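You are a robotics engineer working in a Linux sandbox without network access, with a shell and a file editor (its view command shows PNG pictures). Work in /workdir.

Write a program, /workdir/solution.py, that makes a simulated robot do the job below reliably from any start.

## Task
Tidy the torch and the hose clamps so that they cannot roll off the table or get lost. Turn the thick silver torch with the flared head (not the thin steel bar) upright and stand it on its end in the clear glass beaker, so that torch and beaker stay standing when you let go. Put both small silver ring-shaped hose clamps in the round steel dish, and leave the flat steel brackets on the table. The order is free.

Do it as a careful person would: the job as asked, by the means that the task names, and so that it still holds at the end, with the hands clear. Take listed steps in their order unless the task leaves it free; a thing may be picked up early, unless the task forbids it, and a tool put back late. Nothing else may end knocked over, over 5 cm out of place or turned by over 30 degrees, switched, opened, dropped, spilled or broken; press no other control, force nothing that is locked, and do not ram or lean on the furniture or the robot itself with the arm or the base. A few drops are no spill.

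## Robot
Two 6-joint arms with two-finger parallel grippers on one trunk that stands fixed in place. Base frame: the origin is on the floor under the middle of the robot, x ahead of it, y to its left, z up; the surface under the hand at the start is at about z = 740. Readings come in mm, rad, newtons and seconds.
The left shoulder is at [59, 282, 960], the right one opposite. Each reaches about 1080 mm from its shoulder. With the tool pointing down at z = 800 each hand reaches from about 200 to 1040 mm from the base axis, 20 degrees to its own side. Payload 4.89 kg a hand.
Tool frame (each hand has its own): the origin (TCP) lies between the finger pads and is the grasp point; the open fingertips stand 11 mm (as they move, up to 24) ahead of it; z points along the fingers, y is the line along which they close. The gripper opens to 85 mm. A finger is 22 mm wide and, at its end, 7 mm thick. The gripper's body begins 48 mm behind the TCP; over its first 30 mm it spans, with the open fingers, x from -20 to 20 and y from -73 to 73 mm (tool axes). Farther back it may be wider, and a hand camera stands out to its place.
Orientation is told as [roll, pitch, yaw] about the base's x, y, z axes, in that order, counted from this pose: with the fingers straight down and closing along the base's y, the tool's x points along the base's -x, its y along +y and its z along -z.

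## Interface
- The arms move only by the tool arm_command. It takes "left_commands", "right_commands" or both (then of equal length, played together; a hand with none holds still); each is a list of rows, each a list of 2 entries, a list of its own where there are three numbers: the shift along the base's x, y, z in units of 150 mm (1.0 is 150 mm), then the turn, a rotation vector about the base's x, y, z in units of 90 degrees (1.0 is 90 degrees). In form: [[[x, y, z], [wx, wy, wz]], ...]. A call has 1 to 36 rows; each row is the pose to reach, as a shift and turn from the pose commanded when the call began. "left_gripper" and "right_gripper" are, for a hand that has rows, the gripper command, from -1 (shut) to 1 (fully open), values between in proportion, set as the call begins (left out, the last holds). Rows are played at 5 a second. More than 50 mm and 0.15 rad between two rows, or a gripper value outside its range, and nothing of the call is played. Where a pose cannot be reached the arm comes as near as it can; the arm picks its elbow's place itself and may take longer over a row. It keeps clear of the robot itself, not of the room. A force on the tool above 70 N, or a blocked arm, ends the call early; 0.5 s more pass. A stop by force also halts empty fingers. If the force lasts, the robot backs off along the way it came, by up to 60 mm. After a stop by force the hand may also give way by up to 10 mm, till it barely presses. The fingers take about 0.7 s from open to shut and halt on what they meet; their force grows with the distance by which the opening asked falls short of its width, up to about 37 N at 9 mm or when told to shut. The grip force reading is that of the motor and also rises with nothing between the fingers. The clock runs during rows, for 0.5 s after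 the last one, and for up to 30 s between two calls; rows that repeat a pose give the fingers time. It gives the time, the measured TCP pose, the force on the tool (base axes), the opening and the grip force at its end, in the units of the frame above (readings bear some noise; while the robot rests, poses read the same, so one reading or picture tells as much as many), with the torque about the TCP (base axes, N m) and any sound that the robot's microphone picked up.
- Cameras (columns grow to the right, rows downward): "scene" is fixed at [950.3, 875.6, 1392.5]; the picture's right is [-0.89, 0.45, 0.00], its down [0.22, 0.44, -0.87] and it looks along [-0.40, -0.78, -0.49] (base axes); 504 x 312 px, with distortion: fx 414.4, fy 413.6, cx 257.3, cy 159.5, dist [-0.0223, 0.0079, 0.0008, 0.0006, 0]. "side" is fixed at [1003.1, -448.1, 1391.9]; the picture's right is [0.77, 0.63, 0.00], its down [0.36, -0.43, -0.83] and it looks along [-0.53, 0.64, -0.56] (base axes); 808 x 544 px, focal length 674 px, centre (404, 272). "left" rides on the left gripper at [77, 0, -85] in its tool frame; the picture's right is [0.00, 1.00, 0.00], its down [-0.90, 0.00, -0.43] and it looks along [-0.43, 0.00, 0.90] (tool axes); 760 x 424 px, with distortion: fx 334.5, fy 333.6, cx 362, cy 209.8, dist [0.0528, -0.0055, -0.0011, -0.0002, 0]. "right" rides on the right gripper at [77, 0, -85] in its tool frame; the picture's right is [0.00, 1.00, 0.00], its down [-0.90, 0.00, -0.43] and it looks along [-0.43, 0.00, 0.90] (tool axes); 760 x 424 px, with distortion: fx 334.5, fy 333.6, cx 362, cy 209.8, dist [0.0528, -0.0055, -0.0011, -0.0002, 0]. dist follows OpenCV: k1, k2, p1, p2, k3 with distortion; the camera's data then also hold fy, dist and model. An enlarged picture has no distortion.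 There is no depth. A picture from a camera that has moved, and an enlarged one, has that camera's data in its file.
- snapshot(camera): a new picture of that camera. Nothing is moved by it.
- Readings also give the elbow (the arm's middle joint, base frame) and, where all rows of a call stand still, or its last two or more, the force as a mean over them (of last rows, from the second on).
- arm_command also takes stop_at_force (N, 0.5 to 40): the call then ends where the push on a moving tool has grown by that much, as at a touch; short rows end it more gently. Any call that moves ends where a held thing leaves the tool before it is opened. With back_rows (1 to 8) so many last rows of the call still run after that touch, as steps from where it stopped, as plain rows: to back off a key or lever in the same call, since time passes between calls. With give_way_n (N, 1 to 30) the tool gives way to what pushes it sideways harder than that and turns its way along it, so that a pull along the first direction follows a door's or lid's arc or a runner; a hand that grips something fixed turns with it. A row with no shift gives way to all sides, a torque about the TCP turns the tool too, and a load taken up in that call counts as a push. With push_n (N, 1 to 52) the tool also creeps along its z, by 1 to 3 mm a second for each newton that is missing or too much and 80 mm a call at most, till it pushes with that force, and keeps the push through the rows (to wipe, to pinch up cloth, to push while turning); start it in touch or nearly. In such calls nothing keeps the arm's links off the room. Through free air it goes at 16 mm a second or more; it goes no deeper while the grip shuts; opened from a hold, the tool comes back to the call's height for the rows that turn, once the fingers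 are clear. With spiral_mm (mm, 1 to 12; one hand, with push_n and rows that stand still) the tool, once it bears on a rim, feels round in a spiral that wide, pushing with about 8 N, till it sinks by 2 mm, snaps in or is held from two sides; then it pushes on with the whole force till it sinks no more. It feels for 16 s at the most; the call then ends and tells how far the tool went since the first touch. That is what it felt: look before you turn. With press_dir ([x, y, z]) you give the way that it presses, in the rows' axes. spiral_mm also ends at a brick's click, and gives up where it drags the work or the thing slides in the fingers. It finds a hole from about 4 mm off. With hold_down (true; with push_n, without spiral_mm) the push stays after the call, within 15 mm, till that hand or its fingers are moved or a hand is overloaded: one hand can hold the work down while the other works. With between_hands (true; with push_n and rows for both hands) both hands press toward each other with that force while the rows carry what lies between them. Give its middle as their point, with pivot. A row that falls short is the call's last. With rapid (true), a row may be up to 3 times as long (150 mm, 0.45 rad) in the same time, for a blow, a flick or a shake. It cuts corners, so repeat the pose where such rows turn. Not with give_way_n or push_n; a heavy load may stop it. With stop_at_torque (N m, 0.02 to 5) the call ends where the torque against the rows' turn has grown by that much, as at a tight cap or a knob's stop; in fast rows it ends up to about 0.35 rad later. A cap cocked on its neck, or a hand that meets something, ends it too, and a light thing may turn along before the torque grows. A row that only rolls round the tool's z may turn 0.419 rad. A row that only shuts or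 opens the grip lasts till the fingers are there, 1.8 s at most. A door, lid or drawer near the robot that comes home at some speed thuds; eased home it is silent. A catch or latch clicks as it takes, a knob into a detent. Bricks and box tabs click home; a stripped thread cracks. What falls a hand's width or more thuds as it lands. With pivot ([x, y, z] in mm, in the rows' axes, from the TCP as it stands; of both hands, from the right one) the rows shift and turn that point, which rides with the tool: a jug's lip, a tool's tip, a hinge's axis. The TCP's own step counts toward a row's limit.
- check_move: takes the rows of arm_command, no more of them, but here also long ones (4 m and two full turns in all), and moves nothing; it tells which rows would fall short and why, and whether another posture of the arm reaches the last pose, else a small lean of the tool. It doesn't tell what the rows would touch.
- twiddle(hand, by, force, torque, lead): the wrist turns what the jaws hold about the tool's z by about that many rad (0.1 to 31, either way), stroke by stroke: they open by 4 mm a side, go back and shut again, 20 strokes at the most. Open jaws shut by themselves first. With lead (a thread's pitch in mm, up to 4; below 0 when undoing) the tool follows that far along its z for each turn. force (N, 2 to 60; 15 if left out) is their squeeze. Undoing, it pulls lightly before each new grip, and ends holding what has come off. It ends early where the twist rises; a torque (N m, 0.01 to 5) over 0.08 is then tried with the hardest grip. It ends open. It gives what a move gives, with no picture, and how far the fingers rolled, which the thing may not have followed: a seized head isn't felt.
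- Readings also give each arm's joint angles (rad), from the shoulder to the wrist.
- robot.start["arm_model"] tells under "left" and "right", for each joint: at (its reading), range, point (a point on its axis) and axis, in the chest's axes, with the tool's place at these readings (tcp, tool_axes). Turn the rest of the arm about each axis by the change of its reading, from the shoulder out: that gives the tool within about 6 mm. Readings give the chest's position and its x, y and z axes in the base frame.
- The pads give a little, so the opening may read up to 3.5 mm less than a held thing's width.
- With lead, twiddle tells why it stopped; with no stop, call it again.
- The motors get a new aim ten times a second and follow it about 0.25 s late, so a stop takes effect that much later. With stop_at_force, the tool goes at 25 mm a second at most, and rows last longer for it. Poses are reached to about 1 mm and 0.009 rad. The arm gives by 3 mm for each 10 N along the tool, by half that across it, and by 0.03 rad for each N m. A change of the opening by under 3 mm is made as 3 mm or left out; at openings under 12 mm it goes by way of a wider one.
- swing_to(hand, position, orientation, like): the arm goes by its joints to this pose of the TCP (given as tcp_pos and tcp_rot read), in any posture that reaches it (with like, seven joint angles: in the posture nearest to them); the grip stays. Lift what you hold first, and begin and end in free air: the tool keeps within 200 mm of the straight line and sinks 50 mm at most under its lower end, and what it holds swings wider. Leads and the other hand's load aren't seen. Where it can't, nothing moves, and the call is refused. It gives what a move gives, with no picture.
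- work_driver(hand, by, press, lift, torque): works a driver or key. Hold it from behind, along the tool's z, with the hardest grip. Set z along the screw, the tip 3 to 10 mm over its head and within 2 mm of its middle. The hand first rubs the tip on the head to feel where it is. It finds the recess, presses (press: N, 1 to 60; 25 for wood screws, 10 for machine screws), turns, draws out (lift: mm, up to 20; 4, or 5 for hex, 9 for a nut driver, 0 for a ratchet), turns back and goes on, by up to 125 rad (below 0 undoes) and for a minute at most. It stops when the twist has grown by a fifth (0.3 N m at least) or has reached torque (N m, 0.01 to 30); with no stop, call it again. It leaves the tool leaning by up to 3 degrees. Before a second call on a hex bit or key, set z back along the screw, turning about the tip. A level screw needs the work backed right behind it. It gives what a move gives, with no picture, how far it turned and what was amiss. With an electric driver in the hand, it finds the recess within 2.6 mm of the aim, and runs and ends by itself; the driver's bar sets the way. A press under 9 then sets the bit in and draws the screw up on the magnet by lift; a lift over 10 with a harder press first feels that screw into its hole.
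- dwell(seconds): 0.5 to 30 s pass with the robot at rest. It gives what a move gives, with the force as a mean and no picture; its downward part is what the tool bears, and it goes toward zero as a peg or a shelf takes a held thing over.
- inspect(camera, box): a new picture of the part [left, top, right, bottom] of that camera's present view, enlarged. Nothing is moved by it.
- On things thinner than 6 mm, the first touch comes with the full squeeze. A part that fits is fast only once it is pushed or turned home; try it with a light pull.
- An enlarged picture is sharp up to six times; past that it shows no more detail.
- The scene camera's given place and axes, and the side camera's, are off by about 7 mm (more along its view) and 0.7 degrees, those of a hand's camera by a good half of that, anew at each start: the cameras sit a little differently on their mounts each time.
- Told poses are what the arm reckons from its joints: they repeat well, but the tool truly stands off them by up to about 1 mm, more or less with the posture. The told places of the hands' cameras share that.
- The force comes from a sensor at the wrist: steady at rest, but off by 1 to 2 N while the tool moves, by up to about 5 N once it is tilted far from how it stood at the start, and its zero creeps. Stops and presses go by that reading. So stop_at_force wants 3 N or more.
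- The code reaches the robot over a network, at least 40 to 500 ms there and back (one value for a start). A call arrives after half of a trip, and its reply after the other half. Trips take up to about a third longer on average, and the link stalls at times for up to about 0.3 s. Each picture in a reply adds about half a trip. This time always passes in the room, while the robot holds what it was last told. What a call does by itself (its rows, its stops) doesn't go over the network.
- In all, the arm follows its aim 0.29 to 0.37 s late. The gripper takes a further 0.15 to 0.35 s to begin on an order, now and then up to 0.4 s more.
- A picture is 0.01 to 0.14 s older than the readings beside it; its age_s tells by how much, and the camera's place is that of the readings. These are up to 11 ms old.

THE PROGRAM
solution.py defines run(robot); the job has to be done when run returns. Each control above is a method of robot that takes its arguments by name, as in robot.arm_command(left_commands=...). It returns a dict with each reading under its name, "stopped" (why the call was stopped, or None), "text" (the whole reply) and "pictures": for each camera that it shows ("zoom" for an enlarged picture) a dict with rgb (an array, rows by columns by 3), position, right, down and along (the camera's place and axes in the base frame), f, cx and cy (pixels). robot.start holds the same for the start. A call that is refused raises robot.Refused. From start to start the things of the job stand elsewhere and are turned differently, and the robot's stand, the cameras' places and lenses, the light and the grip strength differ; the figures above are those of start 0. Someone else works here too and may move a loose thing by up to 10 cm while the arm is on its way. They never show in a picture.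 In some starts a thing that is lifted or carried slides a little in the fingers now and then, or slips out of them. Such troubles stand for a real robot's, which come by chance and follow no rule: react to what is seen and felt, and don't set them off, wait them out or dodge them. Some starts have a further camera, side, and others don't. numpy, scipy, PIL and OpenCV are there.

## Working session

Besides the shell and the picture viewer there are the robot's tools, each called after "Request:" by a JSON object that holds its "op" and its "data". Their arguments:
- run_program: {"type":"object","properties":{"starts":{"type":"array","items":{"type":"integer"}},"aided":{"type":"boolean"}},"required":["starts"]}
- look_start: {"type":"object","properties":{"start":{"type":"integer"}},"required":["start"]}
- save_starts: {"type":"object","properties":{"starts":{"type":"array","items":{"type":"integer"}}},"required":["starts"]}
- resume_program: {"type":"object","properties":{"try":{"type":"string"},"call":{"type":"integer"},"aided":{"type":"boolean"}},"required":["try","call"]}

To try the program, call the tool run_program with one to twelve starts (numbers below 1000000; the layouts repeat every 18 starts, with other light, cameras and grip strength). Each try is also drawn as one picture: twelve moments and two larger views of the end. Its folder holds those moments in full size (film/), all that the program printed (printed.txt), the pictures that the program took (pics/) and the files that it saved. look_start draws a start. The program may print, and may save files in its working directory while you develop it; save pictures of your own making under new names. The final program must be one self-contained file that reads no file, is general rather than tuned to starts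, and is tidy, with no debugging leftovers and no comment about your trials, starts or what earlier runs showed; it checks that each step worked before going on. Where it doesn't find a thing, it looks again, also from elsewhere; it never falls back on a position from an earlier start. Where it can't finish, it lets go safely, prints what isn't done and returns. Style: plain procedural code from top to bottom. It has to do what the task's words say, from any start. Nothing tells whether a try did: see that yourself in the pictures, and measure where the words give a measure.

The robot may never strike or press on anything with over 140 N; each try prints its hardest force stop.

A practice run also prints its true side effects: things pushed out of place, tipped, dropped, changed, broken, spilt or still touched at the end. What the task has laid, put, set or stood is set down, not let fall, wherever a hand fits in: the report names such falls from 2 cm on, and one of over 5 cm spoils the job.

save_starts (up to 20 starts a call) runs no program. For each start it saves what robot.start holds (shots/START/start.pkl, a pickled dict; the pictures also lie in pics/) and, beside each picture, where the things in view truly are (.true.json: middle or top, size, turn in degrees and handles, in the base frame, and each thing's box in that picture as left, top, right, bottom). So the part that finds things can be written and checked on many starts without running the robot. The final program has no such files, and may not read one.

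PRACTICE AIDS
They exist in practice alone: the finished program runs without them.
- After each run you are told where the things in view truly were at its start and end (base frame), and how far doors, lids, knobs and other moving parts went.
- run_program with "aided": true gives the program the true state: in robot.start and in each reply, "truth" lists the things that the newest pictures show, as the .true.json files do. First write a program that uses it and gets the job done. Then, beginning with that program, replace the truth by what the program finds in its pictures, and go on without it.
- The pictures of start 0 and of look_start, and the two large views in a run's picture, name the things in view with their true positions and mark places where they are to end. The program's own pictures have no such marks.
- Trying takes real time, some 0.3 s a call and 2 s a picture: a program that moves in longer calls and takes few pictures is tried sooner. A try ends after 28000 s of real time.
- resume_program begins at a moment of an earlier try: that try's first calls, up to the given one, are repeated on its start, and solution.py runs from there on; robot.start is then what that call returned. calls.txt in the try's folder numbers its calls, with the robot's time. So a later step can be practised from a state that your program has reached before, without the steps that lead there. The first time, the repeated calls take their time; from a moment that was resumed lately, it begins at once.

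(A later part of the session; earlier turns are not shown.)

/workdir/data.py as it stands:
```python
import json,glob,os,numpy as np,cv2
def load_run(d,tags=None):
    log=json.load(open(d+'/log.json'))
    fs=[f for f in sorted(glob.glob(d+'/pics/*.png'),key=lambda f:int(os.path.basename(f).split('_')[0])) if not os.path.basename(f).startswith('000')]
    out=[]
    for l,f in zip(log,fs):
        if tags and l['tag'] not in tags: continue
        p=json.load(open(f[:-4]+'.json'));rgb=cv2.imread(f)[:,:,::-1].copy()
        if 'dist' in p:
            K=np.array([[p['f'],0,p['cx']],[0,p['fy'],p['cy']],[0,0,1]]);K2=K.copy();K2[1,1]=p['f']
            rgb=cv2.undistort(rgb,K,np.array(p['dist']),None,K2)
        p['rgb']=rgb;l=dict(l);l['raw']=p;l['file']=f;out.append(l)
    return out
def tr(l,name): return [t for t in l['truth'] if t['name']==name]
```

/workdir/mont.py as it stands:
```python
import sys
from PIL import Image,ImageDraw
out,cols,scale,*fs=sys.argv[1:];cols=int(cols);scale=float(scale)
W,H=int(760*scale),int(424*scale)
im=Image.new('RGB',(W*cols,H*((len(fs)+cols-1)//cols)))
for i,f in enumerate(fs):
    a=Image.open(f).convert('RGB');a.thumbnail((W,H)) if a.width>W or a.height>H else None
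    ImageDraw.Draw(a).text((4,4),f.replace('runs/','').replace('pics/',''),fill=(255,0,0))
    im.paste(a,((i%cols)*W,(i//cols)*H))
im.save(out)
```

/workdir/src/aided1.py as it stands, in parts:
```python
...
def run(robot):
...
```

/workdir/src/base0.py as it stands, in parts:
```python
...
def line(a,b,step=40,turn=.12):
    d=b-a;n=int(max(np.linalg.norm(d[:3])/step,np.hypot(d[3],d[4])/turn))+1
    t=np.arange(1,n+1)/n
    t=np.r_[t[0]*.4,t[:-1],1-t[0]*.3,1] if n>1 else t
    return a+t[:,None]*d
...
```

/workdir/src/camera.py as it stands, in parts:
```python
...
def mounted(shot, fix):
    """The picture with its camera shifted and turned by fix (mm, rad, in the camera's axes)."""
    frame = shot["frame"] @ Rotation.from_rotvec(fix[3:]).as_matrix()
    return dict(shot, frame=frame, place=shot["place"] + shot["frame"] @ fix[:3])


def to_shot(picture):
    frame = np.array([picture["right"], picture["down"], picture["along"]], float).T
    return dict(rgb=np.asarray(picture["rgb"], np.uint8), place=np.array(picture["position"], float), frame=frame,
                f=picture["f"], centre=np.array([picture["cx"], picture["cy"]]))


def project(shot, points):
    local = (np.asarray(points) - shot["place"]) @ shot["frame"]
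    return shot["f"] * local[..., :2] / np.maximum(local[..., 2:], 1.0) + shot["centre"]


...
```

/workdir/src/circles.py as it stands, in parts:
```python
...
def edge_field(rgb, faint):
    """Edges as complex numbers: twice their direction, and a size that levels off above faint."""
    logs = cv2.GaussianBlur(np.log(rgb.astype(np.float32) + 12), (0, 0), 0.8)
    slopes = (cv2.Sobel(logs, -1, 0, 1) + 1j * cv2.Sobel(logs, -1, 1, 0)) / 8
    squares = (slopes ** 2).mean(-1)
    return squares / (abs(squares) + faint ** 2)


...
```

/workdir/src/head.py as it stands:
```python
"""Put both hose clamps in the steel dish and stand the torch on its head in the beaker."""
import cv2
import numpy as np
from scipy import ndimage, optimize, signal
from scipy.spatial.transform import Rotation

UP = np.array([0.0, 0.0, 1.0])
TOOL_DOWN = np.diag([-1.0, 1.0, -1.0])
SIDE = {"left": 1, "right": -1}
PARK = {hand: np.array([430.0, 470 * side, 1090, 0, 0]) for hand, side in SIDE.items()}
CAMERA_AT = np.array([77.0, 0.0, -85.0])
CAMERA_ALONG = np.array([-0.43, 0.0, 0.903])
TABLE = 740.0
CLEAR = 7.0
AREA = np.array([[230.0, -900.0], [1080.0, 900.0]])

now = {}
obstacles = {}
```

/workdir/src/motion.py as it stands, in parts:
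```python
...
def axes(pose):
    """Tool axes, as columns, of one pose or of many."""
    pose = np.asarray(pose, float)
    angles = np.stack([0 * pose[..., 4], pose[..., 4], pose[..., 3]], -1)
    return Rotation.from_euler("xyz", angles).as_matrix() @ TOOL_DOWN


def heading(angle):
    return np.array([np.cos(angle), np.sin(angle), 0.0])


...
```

View /workdir/v/a.png

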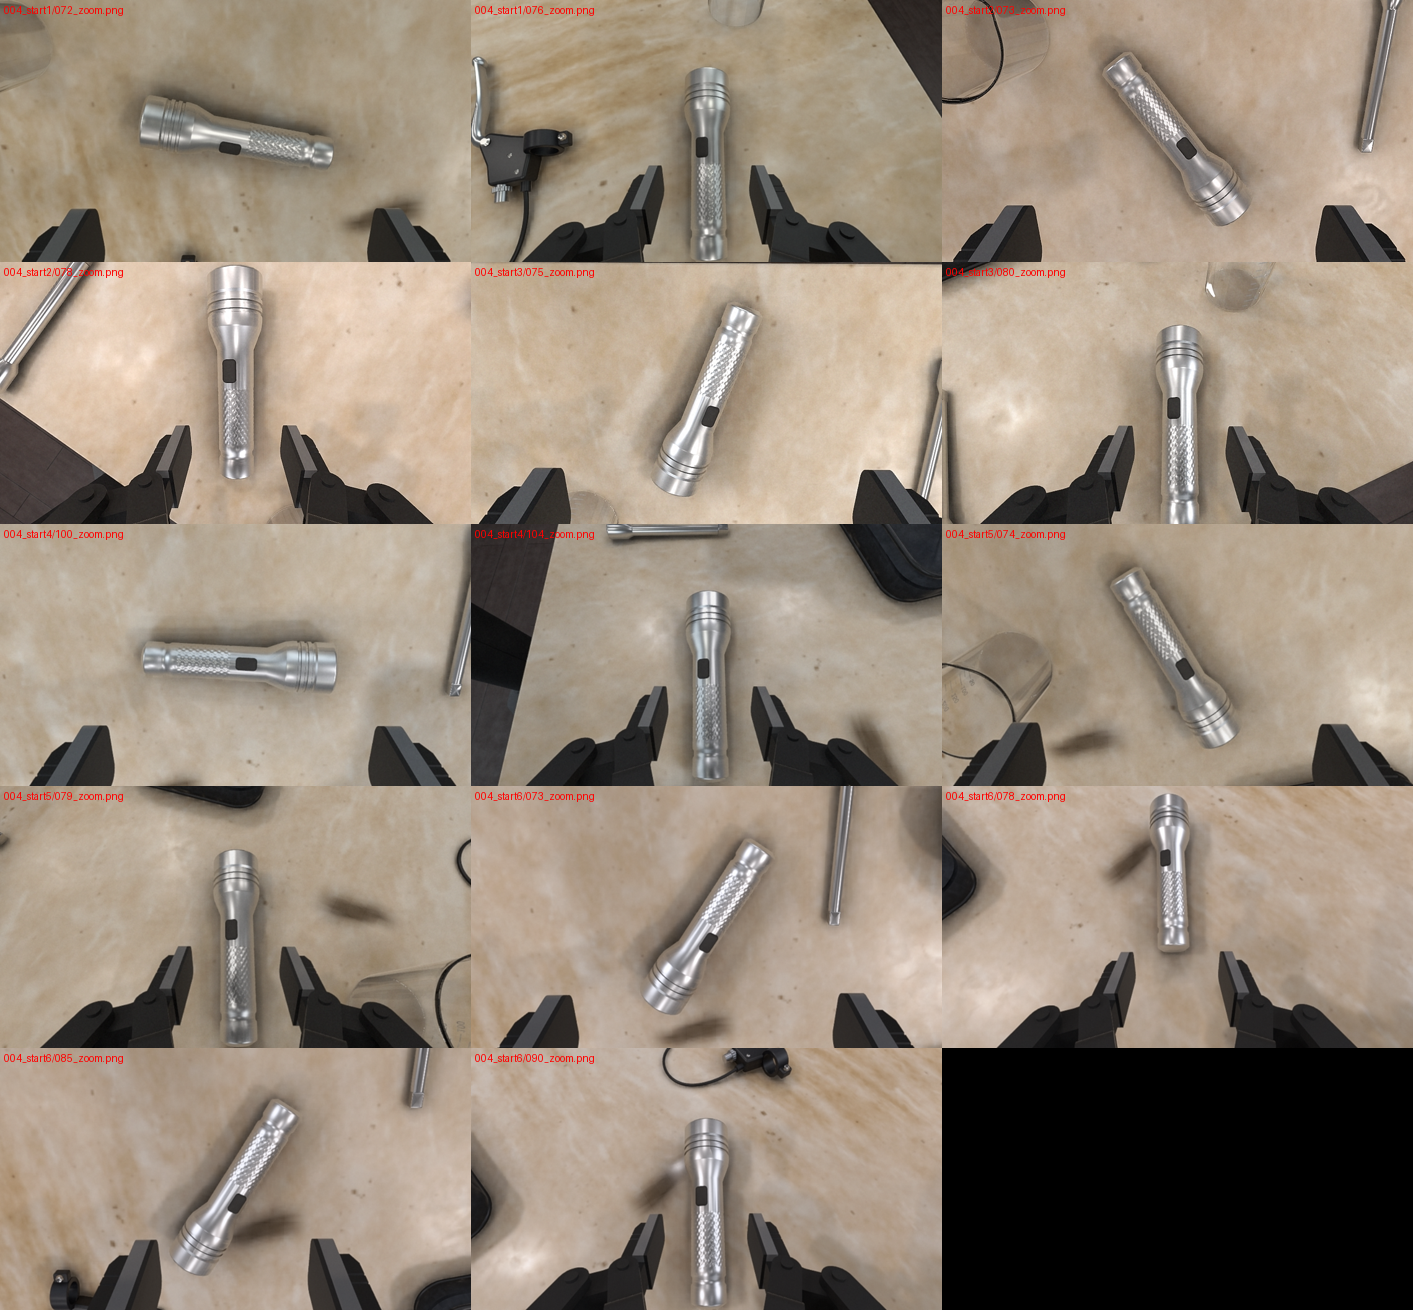

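View /workdir/v/b.png

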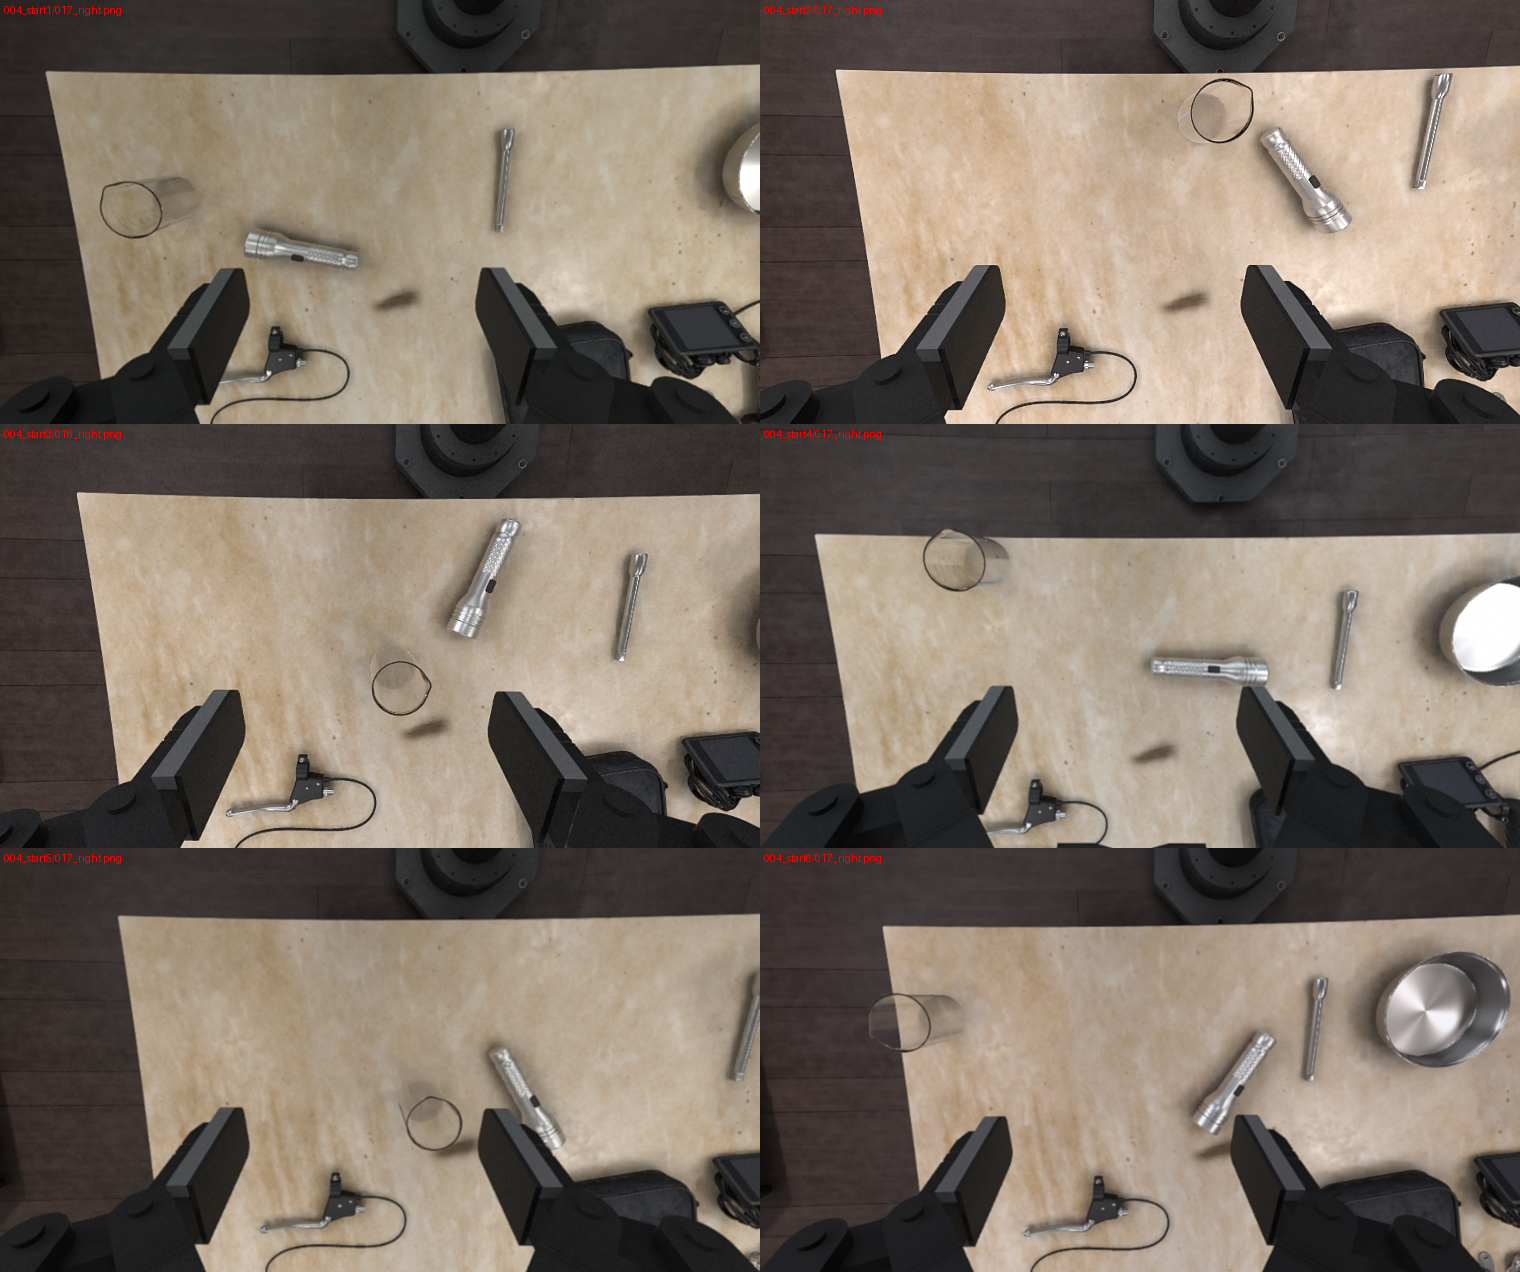

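```bash
cd /workdir; python - <<'E'
from data import *
import subprocess
fs=[]
for d in sorted(glob.glob('runs/004_start*'))[:4]:
    for l in load_run(d,['held4','beakerside','in']): fs.append(l['file'])
print(len(fs))
subprocess.run(['python','mont.py','v/a.png','3','0.66']+fs)
E
```

```text
12
```

View /workdir/v/a.png

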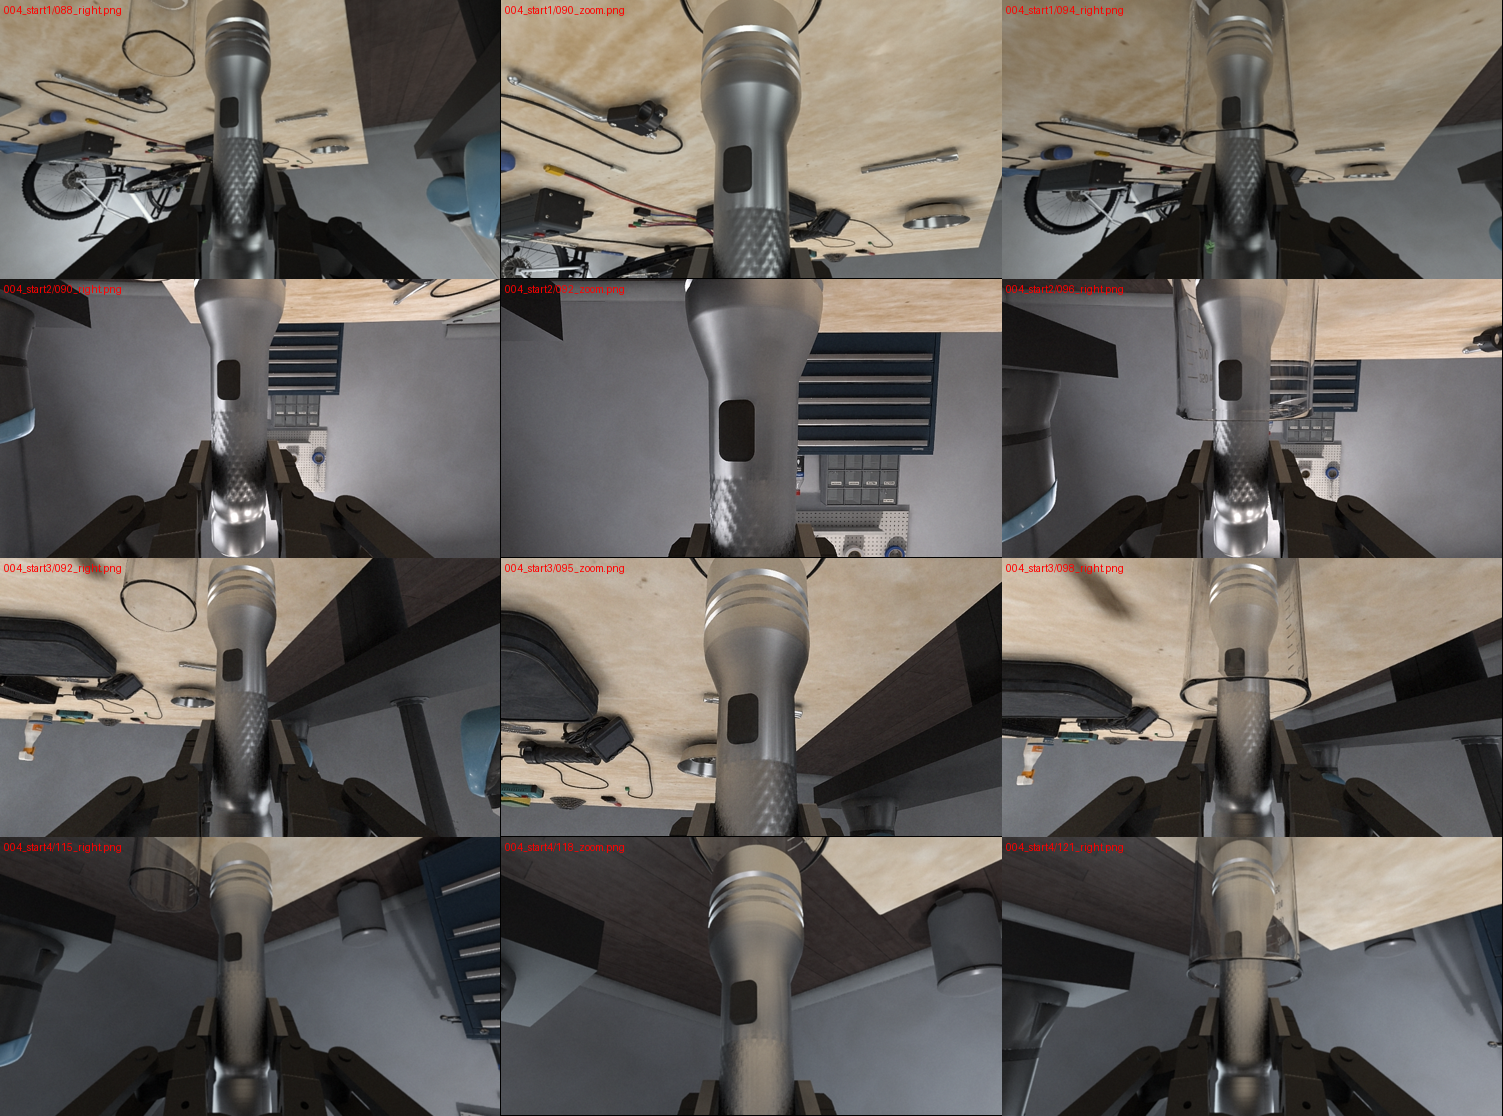

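```bash
cd /workdir; cat > src/fit.py <<'E'
# ---------------------------------------------------------------- fitting outlines to a picture

def edge_support(shot, field, curves):
    """For curves of points in space, how well the picture's edges run along each piece; 1 at best."""
    pixels = project(shot, curves)
    steps = np.diff(pixels, axis=-2)
    middles = pixels[..., 1:, :] - steps / 2
    seen = ndimage.map_coordinates(field, [middles[..., 1], middles[..., 0]], order=1)
    return (seen * np.exp(-2j * np.arctan2(-steps[..., 1], steps[..., 0]))).real


def best_fit(shot, outline, start, spread, pull=0.0):
    """The values near start for which outline(values) lies best on the picture's edges, and their score."""
    sharp = edge_field(shot["rgb"], 0.015)
    dice = np.random.default_rng(0)
    start, spread = np.array(start, float), np.array(spread, float)
    tries = start + spread * dice.uniform(-1, 1, (1500, len(start)))
    for blur in (3.0, 2.5, 2.0, 1.5, 1.2, 1.0, 1.0):
        field = ndimage.gaussian_filter(sharp, blur)
        scores = np.mean([edge_support(shot, field, curves).mean((1, 2)) for curves in outline(tries)], axis=0)
        order = np.argsort(pull * (((tries - start) / spread) ** 2).sum(1) - scores)
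        best, score = tries[order[0]], scores[order[0]]
        elite = tries[order[:25]]
        mixes = elite[dice.integers(25, size=(3, 400))]
        tries = np.r_[elite, mixes[0] + 0.4 * (mixes[1] - mixes[2]) + spread * dice.normal(0, 0.015 * blur, mixes[0].shape)]
    return best, score


def torch_outline(shot, faces, alongs):
    """The two sides and the grooves of torches, each given by its head's face and its way to the tail."""
    to_camera = shot["place"] - faces
    level = (to_camera * alongs).sum(1, keepdims=True)
    front = to_camera - level * alongs
    distance = np.linalg.norm(front, axis=1, keepdims=True)
    front /= distance
    frames = np.stack([alongs, front, np.cross(alongs, front)], 1)

    def on_surface(stations, angles):
        radii = np.interp(stations, *TORCH_SHAPE)
        local = np.stack(np.broadcast_arrays(stations, radii * np.cos(angles), radii * np.sin(angles)), -1)
        return faces[:, None, None] + local @ frames[:, None]

    stations = np.linspace(2, 164, 55)
    radii = np.interp(stations, *TORCH_SHAPE)
    graze = np.arccos(np.clip((radii + np.gradient(radii, stations) * (level - stations)) / distance, -1, 1))
    sides = on_surface(stations, np.stack([graze, -graze], 1))
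    grooves = on_surface(GROOVES[:, None], np.linspace(-1.3, 1.3, 17)[None, None, :])
    return sides, grooves


def lying(values):
    """Face and way to the tail of torches that lie with their middle at x, y and their head towards yaw."""
    x, y, yaw = np.transpose(values)
    along = -np.stack([np.cos(yaw), np.sin(yaw), 0 * yaw + TORCH_SLOPE], -1)
    return np.stack([x, y, 0 * x + TABLE + 19], -1) - TORCH_LENGTH / 2 * along, along
E
cat >> src/head.py <<'E'
TORCH_LENGTH = 167.0
TORCH_SLOPE = 0.055
TORCH_SHAPE = np.array([[0, 42, 59, 167], [22, 22, 15, 15.0]])
GROOVES = np.array([20, 27, 33.5])
E
cat > t_torch.py <<'E'
import sys,time,pickle
from data import *
exec(''.join(open(f'src/{n}.py').read() for n in('head','dbg','motion','camera','circles','fit')))
cal=pickle.load(open('cal.pkl','rb'))
rng=np.random.default_rng(1);ims=[]
def draw(s,curves):
    im=s['rgb'].copy()
    for cs in curves:
        for c in cs[0]:
            for p in project(s,c): cv2.circle(im,(int(p[0]*16),int(p[1]*16)),14,(255,0,0),-1,cv2.LINE_AA,4)
    return cv2.resize(im,(760,422))
for d in sorted(glob.glob('runs/004_start*')):
    for l in load_run(d,['torch','torchnear']):
        s=mounted(to_shot(l['raw']),cal[d,l['hand']]);t=tr(l,'torch')[0]
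        T=np.r_[t['centre'][:2],np.radians(t['yaw'])]
        t0=time.time();out=lambda v:torch_outline(s,*lying(v))
        b,sc=best_fit(s,out,T+rng.uniform(-1,1,3)*[8,8,.08],[12,12,.13])
        b2,sc2=best_fit(s,out,T+[0,0,np.pi],[12,12,.13])
        e=heading(T[2])[:2]
        print(d[-2:],l['tag'],t['centre'][2],t['tilt'],'along %.1f across %.1f yaw %.1f'%((b-T)[:2]@e,np.cross(np.r_[e,0],np.r_[(b-T)[:2],0])[2],np.degrees((b-T)[2])),round(sc,2),round(sc2,2),round(time.time()-t0,2))
        ims.append(draw(s,out(b[None])))
cv2.imwrite('v/a.png',np.concatenate([np.concatenate(ims[i:i+2],1) for i in (0,2,6)],0)[:,:,::-1])
E
python t_torch.py
```

```text
t1 torch 762.0 0 along 0.3 across 1.0 yaw 0.6 0.49 0.26 0.35
t1 torchnear 762.0 0 along 0.8 across 0.0 yaw 0.8 0.66 0.27 0.31
t2 torch 762.0 0 along 1.8 across 0.5 yaw 0.5 0.61 0.15 0.33
t2 torchnear 762.0 0 along 1.5 across 0.4 yaw 0.7 0.61 0.25 0.34
t3 torch 762.0 0 along 1.8 across -0.7 yaw 0.7 0.66 0.17 0.33
t3 torchnear 762.0 0 along 1.4 across -1.2 yaw 0.6 0.68 0.26 0.32
t4 torch 762.0 0 along 4.6 across -0.1 yaw 0.7 0.5 0.19 0.33
t4 torchnear 762.0 0 along 4.2 across -1.3 yaw 0.8 0.6 0.21 0.34
t5 torch 762.0 0 along 2.7 across -0.8 yaw 1.0 0.6 0.14 0.33
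t5 torchnear 762.0 0 along 2.4 across -0.6 yaw 1.1 0.64 0.22 0.32
t6 torch 762.0 0 along 3.0 across -0.3 yaw 1.0 0.59 0.25 0.32
t6 torchnear 762.0 0 along 3.4 across -1.3 yaw 0.8 0.68 0.22 0.31
t6 torch 762.0 0 along 2.9 across -0.6 yaw 1.0 0.61 0.27 0.32
t6 torchnear 762.0 0 along 3.0 across -1.0 yaw 0.9 0.66 0.18 0.31
```

View /workdir/v/a.png

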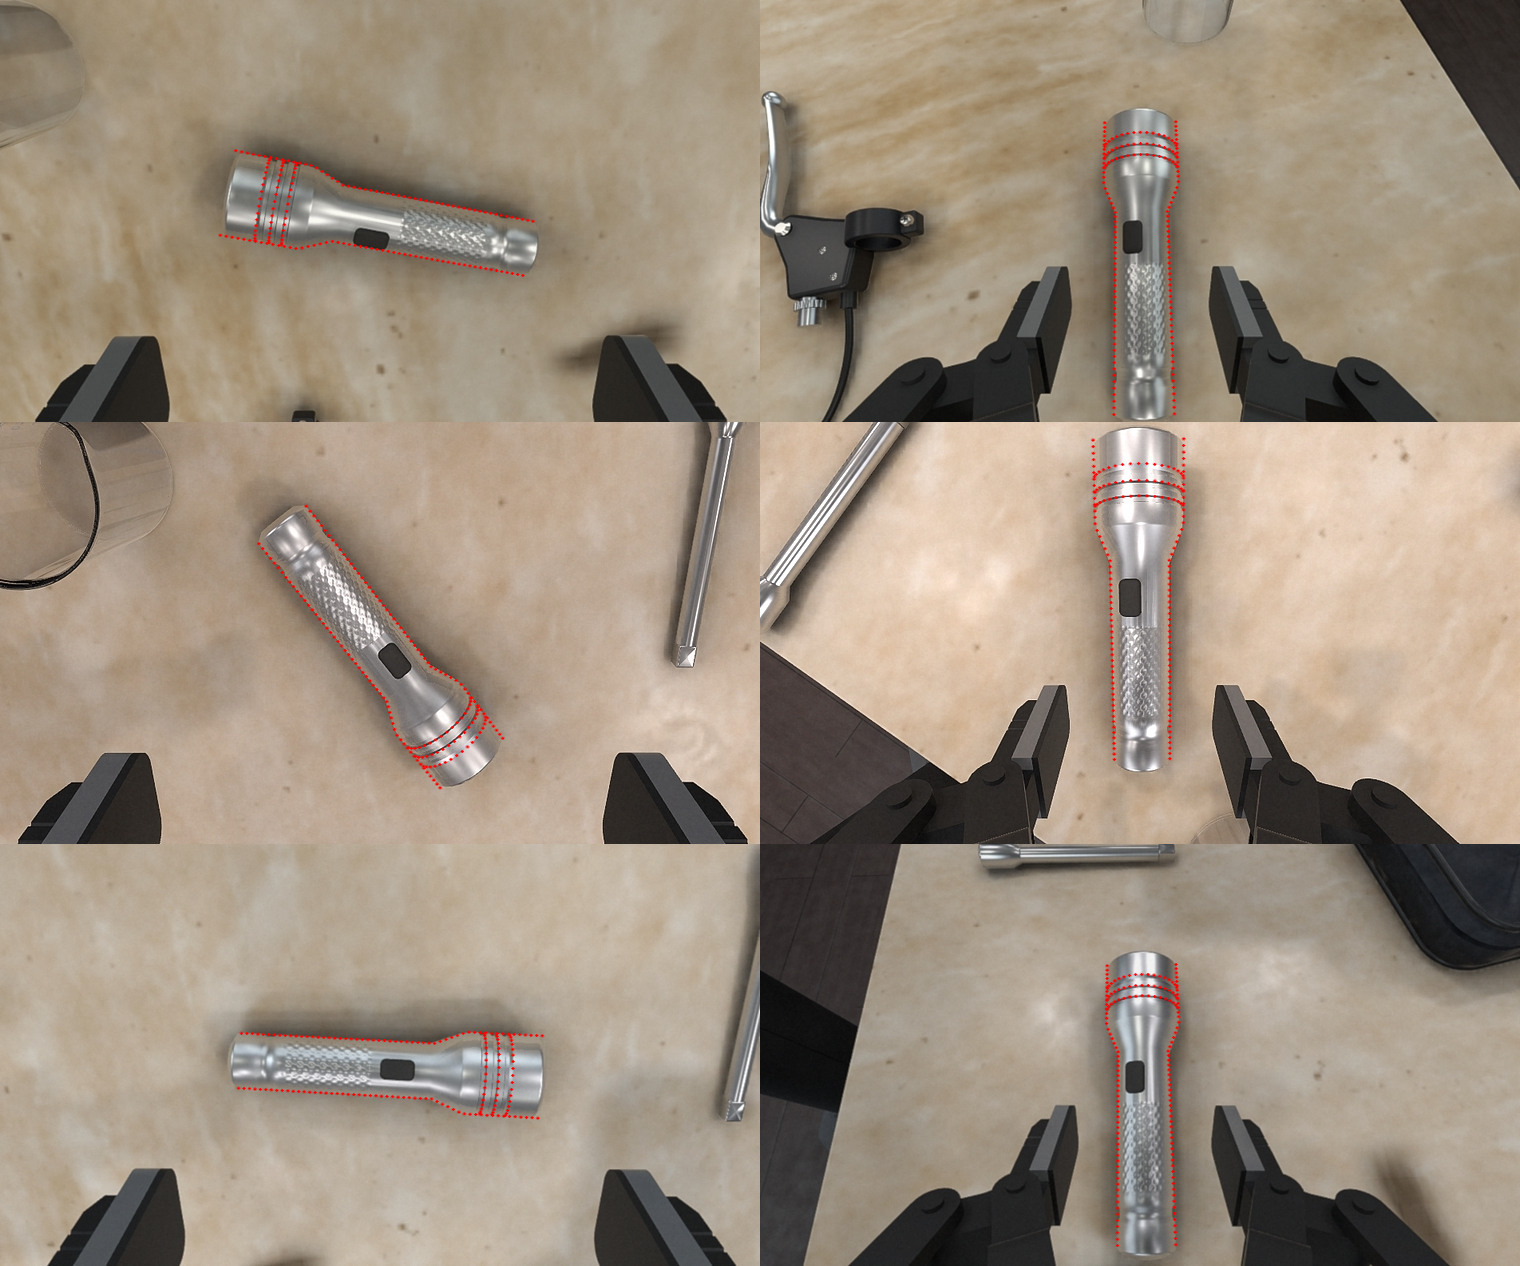

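```bash
cd /workdir; cat >> src/fit.py <<'E'


def in_hand(tcp, frame, values):
    """Face and way to the tail of held torches.

    Each is upright when the tool's pitch is lean; its face is then ahead, aside and drop from the TCP.
    """
    lean, ahead, aside, drop = np.transpose(values)
    upright = frame @ np.swapaxes(axes(np.c_[np.zeros((len(lean), 4)), lean]), 1, 2)
    return tcp + np.einsum("nij,jn->ni", upright, [ahead, aside, -drop]), upright[:, :, 2]
E
cat > t_unwrap.py <<'E'
import sys,time,pickle
from data import *
exec(''.join(open(f'src/{n}.py').read() for n in('head','dbg','motion','camera','circles','fit')))
cal=pickle.load(open('cal.pkl','rb'))
ims=[];profs=[]
for d in sorted(glob.glob('runs/004_start*')):
    for l in load_run(d,['torch','torchnear']):
        s=mounted(to_shot(l['raw']),cal[d,l['hand']]);t=tr(l,'torch')[0]
        T=np.r_[t['centre'][:2],np.radians(t['yaw'])]
        b,sc=best_fit(s,lambda v:torch_outline(s,*lying(v)),T,[5,5,.05])
        F,A=lying(b[None]);F=F[0];A=A[0]/np.linalg.norm(A[0])
        tc=s['place']-F;fr=tc-(tc@A)*A;D=np.linalg.norm(fr);fr/=D;sd=np.cross(A,fr)
        st=np.arange(-6,174,.125)[None,:];w=np.arange(-27,27,.25)[:,None]
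        r=np.interp(st,*TORCH_SHAPE)
        hgt=np.sqrt(np.maximum(r**2-w**2,(r*r/D)**2))
        P=F+st[...,None]*A+w[...,None]*sd+hgt[...,None]*fr
        v=cv2.remap(s['rgb'],project(s,P).astype(np.float32),None,cv2.INTER_CUBIC)
        ims.append(v)
m=np.mean(ims,0)
E_=np.mean([abs(edge_field(i,.006)) for i in ims],0)
out=np.concatenate([m,np.repeat(E_[...,None]*255,3,2),ims[1],ims[3],ims[5]],0).astype(np.uint8).copy()
for s_ in range(0,171,10):
    x=int((s_+6)*8);cv2.line(out,(x,205),(x,225),(255,0,0));cv2.putText(out,str(s_),(x+2,222),0,.4,(255,255,0))
for w in(-22,-15,15,22):
    y=int((w+27)*4)+216;cv2.line(out,(0,y),(60,y),(255,0,0));cv2.line(out,(1380,y),(1440,y),(255,0,0))
cv2.imwrite('v/a.png',out[:,:,::-1])
E
python t_unwrap.py
```

```text
(no output)
```

View /workdir/v/a.png

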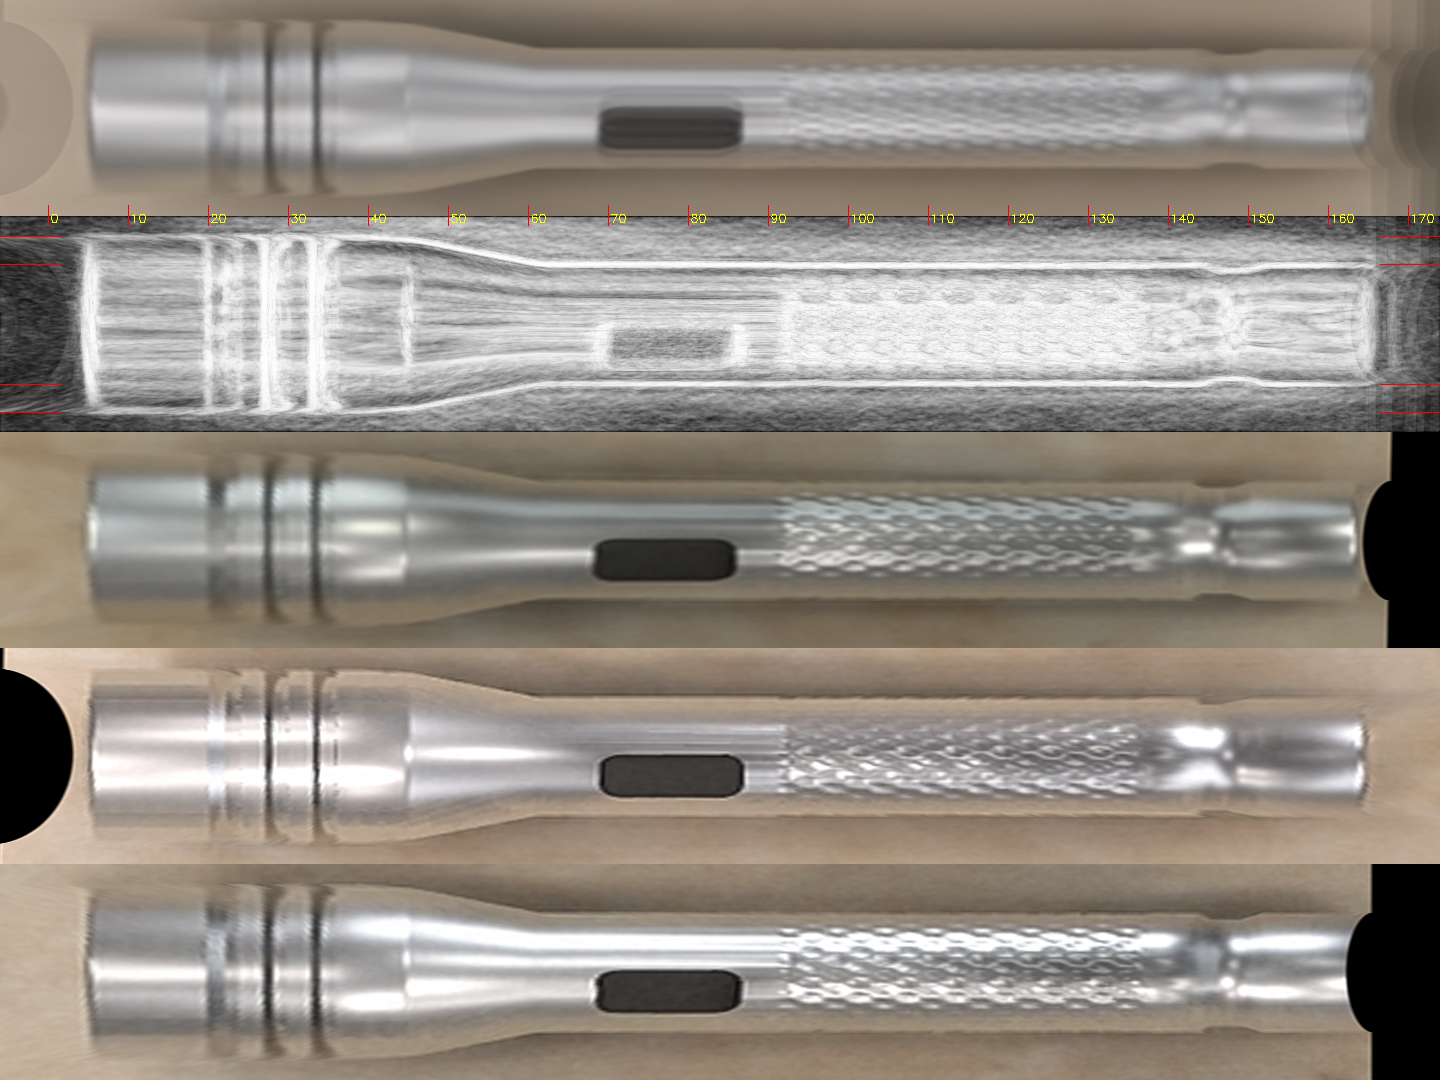

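```bash
cd /workdir; sed -i 's/^TORCH_SHAPE.*/TORCH_SHAPE = np.array([[0, 42.6, 58.6, 167], [21.7, 21.7, 14.9, 14.9]])/; s/^GROOVES.*/GROOVES = np.array([19.2, 25.3, 31.3])/' src/head.py; sed -i 's/np.linspace(2, 164, 55)/np.linspace(3, 162, 54)/' src/fit.py; python t_torch.py
cat > t_held.py <<'E'
import sys,time,pickle
from data import *
exec(''.join(open(f'src/{n}.py').read() for n in('head','dbg','motion','camera','circles','fit')))
cal=pickle.load(open('cal.pkl','rb'))
ims=[]
def draw(s,curves):
    im=s['rgb'].copy()
    for cs in curves:
        for c in cs[0]:
            for p in project(s,c): cv2.circle(im,(int(p[0]*16),int(p[1]*16)),14,(255,0,0),-1,cv2.LINE_AA,4)
    return cv2.resize(im,(760,422))[:,230:530]
for d in sorted(glob.glob('runs/004_start*')):
    for l in load_run(d,['held0','held1','held2','held3','held4']):
        s=mounted(to_shot(l['raw']),cal[d,l['hand']]);t=tr(l,'torch')[0]
        if l['tag']=='held0': th=l['rot'][1];z=l['pos'][2]
        P=np.array([th-np.pi/2-.057,z-759,0,125.5])
        fr=Rotation.from_euler('xyz',l['rot']).as_matrix()@TOOL_DOWN;tcp=np.array(l['pos'])
        t0=time.time();out=lambda v:torch_outline(s,*in_hand(tcp,fr,v))
        b,sc=best_fit(s,out,P,[.2,5,2,12],.02)
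        F,A=in_hand(tcp,fr,b[None]);c=F[0]+83.5*A[0]
        U=fr@axes([0,0,0,0,b[0]]).T
        print(d[-2:],l['tag'],'dlean %.1f'%np.degrees(b[0]-P[0]),b[1:].round(1),'err',(U.T@(c-t['centre'])).round(1),round(sc,2),t['tilt'])
        if l['tag'] in('held1','held3','held4') :ims.append(draw(s,out(b[None])))
cv2.imwrite('v/a.png',np.concatenate([np.concatenate(ims[i::3],1) for i in range(3)],0)[:,:,::-1])
E
python t_held.py
```

```text
t1 torch 762.0 0 along -1.2 across 1.1 yaw 0.7 0.51 0.26 0.32
t1 torchnear 762.0 0 along -0.5 across 0.0 yaw 0.8 0.65 0.22 0.3
t2 torch 762.0 0 along 0.3 across 0.5 yaw 0.6 0.61 0.24 0.32
t2 torchnear 762.0 0 along -0.3 across 0.4 yaw 0.7 0.58 0.27 0.31
t3 torch 762.0 0 along 0.4 across -0.7 yaw 0.6 0.64 0.17 0.31
t3 torchnear 762.0 0 along -0.1 across -1.3 yaw 0.4 0.67 0.26 0.31
t4 torch 762.0 0 along 2.9 across -0.1 yaw 0.6 0.53 0.2 0.31
t4 torchnear 762.0 0 along 2.6 across -1.3 yaw 0.8 0.61 0.22 0.31
t5 torch 762.0 0 along 1.2 across -0.8 yaw 0.9 0.59 0.19 0.31
t5 torchnear 762.0 0 along 0.9 across -0.6 yaw 1.0 0.61 0.2 0.3
t6 torch 762.0 0 along 1.6 across -0.4 yaw 1.0 0.61 0.26 0.31
t6 torchnear 762.0 0 along 2.2 across -1.2 yaw 0.8 0.66 0.23 0.31
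t6 torch 762.0 0 along 1.7 across -0.6 yaw 1.2 0.62 0.27 0.3
t6 torchnear 762.0 0 along 1.7 across -1.0 yaw 1.0 0.64 0.26 0.3
t1 held0 dlean 1.8 [ 10.3  -1.2 124.6] err [4.2 0.1 0.5] 0.46 0
t1 held1 dlean 1.3 [ 11.6  -0.9 125.4] err [ 5.3 -0.2  0.6] 0.56 0
t1 held2 dlean 1.5 [ 11.2  -1.1 124.8] err [ 5.7 -0.8  0.5] 0.56 46
t1 held3 dlean 0.7 [ 12.5  -0.9 123.9] err [ 6.6 -0.5  0.9] 0.64 94
t1 held4 dlean 1.4 [ 11.7  -0.9 124.4] err [ 6.3 -0.2  1.3] 0.61 93
t2 held0 dlean 0.1 [ 11.5  -1.  125.4] err [ 2.8 -0.4  0.4] 0.22 0
t2 held1 dlean 5.8 [ 10.   -1.2 126.2] err [ 5.9 -0.5  0.1] 0.21 1
t2 held2 dlean 4.5 [ 11.2  -1.1 126.2] err [ 6.2 -0.5 -0.3] 0.22 46
t2 held3 dlean 2.7 [ 10.8  -1.  125.5] err [ 4.3 -0.4  0.6] 0.22 93
t2 held4 dlean 2.6 [ 11.4  -1.  125.3] err [ 4.8 -0.3  0.6] 0.2 93
t3 held0 dlean 1.0 [  9.3   0.9 123.9] err [2.7 1.  1. ] 0.47 0
t3 held1 dlean 1.0 [ 10.    0.7 124.3] err [3.6 1.4 0.8] 0.54 0
t3 held2 dlean 0.7 [ 10.7   0.8 124.4] err [3.7 1.3 0.7] 0.56 47
t3 held3 dlean 0.7 [ 10.    1.  123.8] err [3.5 1.  1.2] 0.6 94
t3 held4 dlean 1.0 [ 10.    0.7 124.1] err [3.6 1.  0.9] 0.58 94
t4 held0 dlean 3.3 [  7.1   0.7 128.7] err [ 2.9  2.1 -3.2] 0.51 0
t4 held1 dlean 4.7 [  9.2   1.4 129.1] err [ 4.2  2.3 -3.4] 0.63 4
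t4 held2 dlean 3.6 [  7.7   1.  125.8] err [ 2.5  1.6 -0.3] 0.55 50
t4 held3 dlean 2.8 [  9.6   0.4 124.6] err [4.7 0.9 1.1] 0.6 97
t4 held4 dlean 2.5 [ 10.2   0.6 124.3] err [5.  0.6 1.4] 0.6 97
t5 held0 dlean -1.8 [ 10.5  -0.3 124.7] err [2.5 0.4 0.8] 0.55 0
t5 held1 dlean 1.2 [  8.7  -0.6 124.9] err [2.4 0.2 1. ] 0.54 0
t5 held2 dlean 0.7 [  8.7  -0.8 124.3] err [1.9 0.5 1.4] 0.62 46
t5 held3 dlean -0.5 [ 10.2  -0.3 123.2] err [3.6 0.9 2.1] 0.6 93
t5 held4 dlean -0.6 [ 10.2  -0.2 123.1] err [3.1 1.  2.8] 0.61 93
t6 held0 dlean 2.6 [  8.7  -0.2 127.5] err [ 3.8  0.8 -1.5] 0.48 0
t6 held1 dlean 2.7 [  8.6   0.2 127.8] err [ 4.1  0.7 -1.5] 0.52 0
t6 held2 dlean 1.2 [  8.8  -0.  125.3] err [2.5 0.7 0.4] 0.61 46
t6 held3 dlean 1.9 [ 10.3  -1.  125.8] err [ 5.1 -0.8 -0.2] 0.67 93
t6 held4 dlean 1.6 [ 11.2  -1.2 126.1] err [ 5.  -0.6 -1.4] 0.62 93
```

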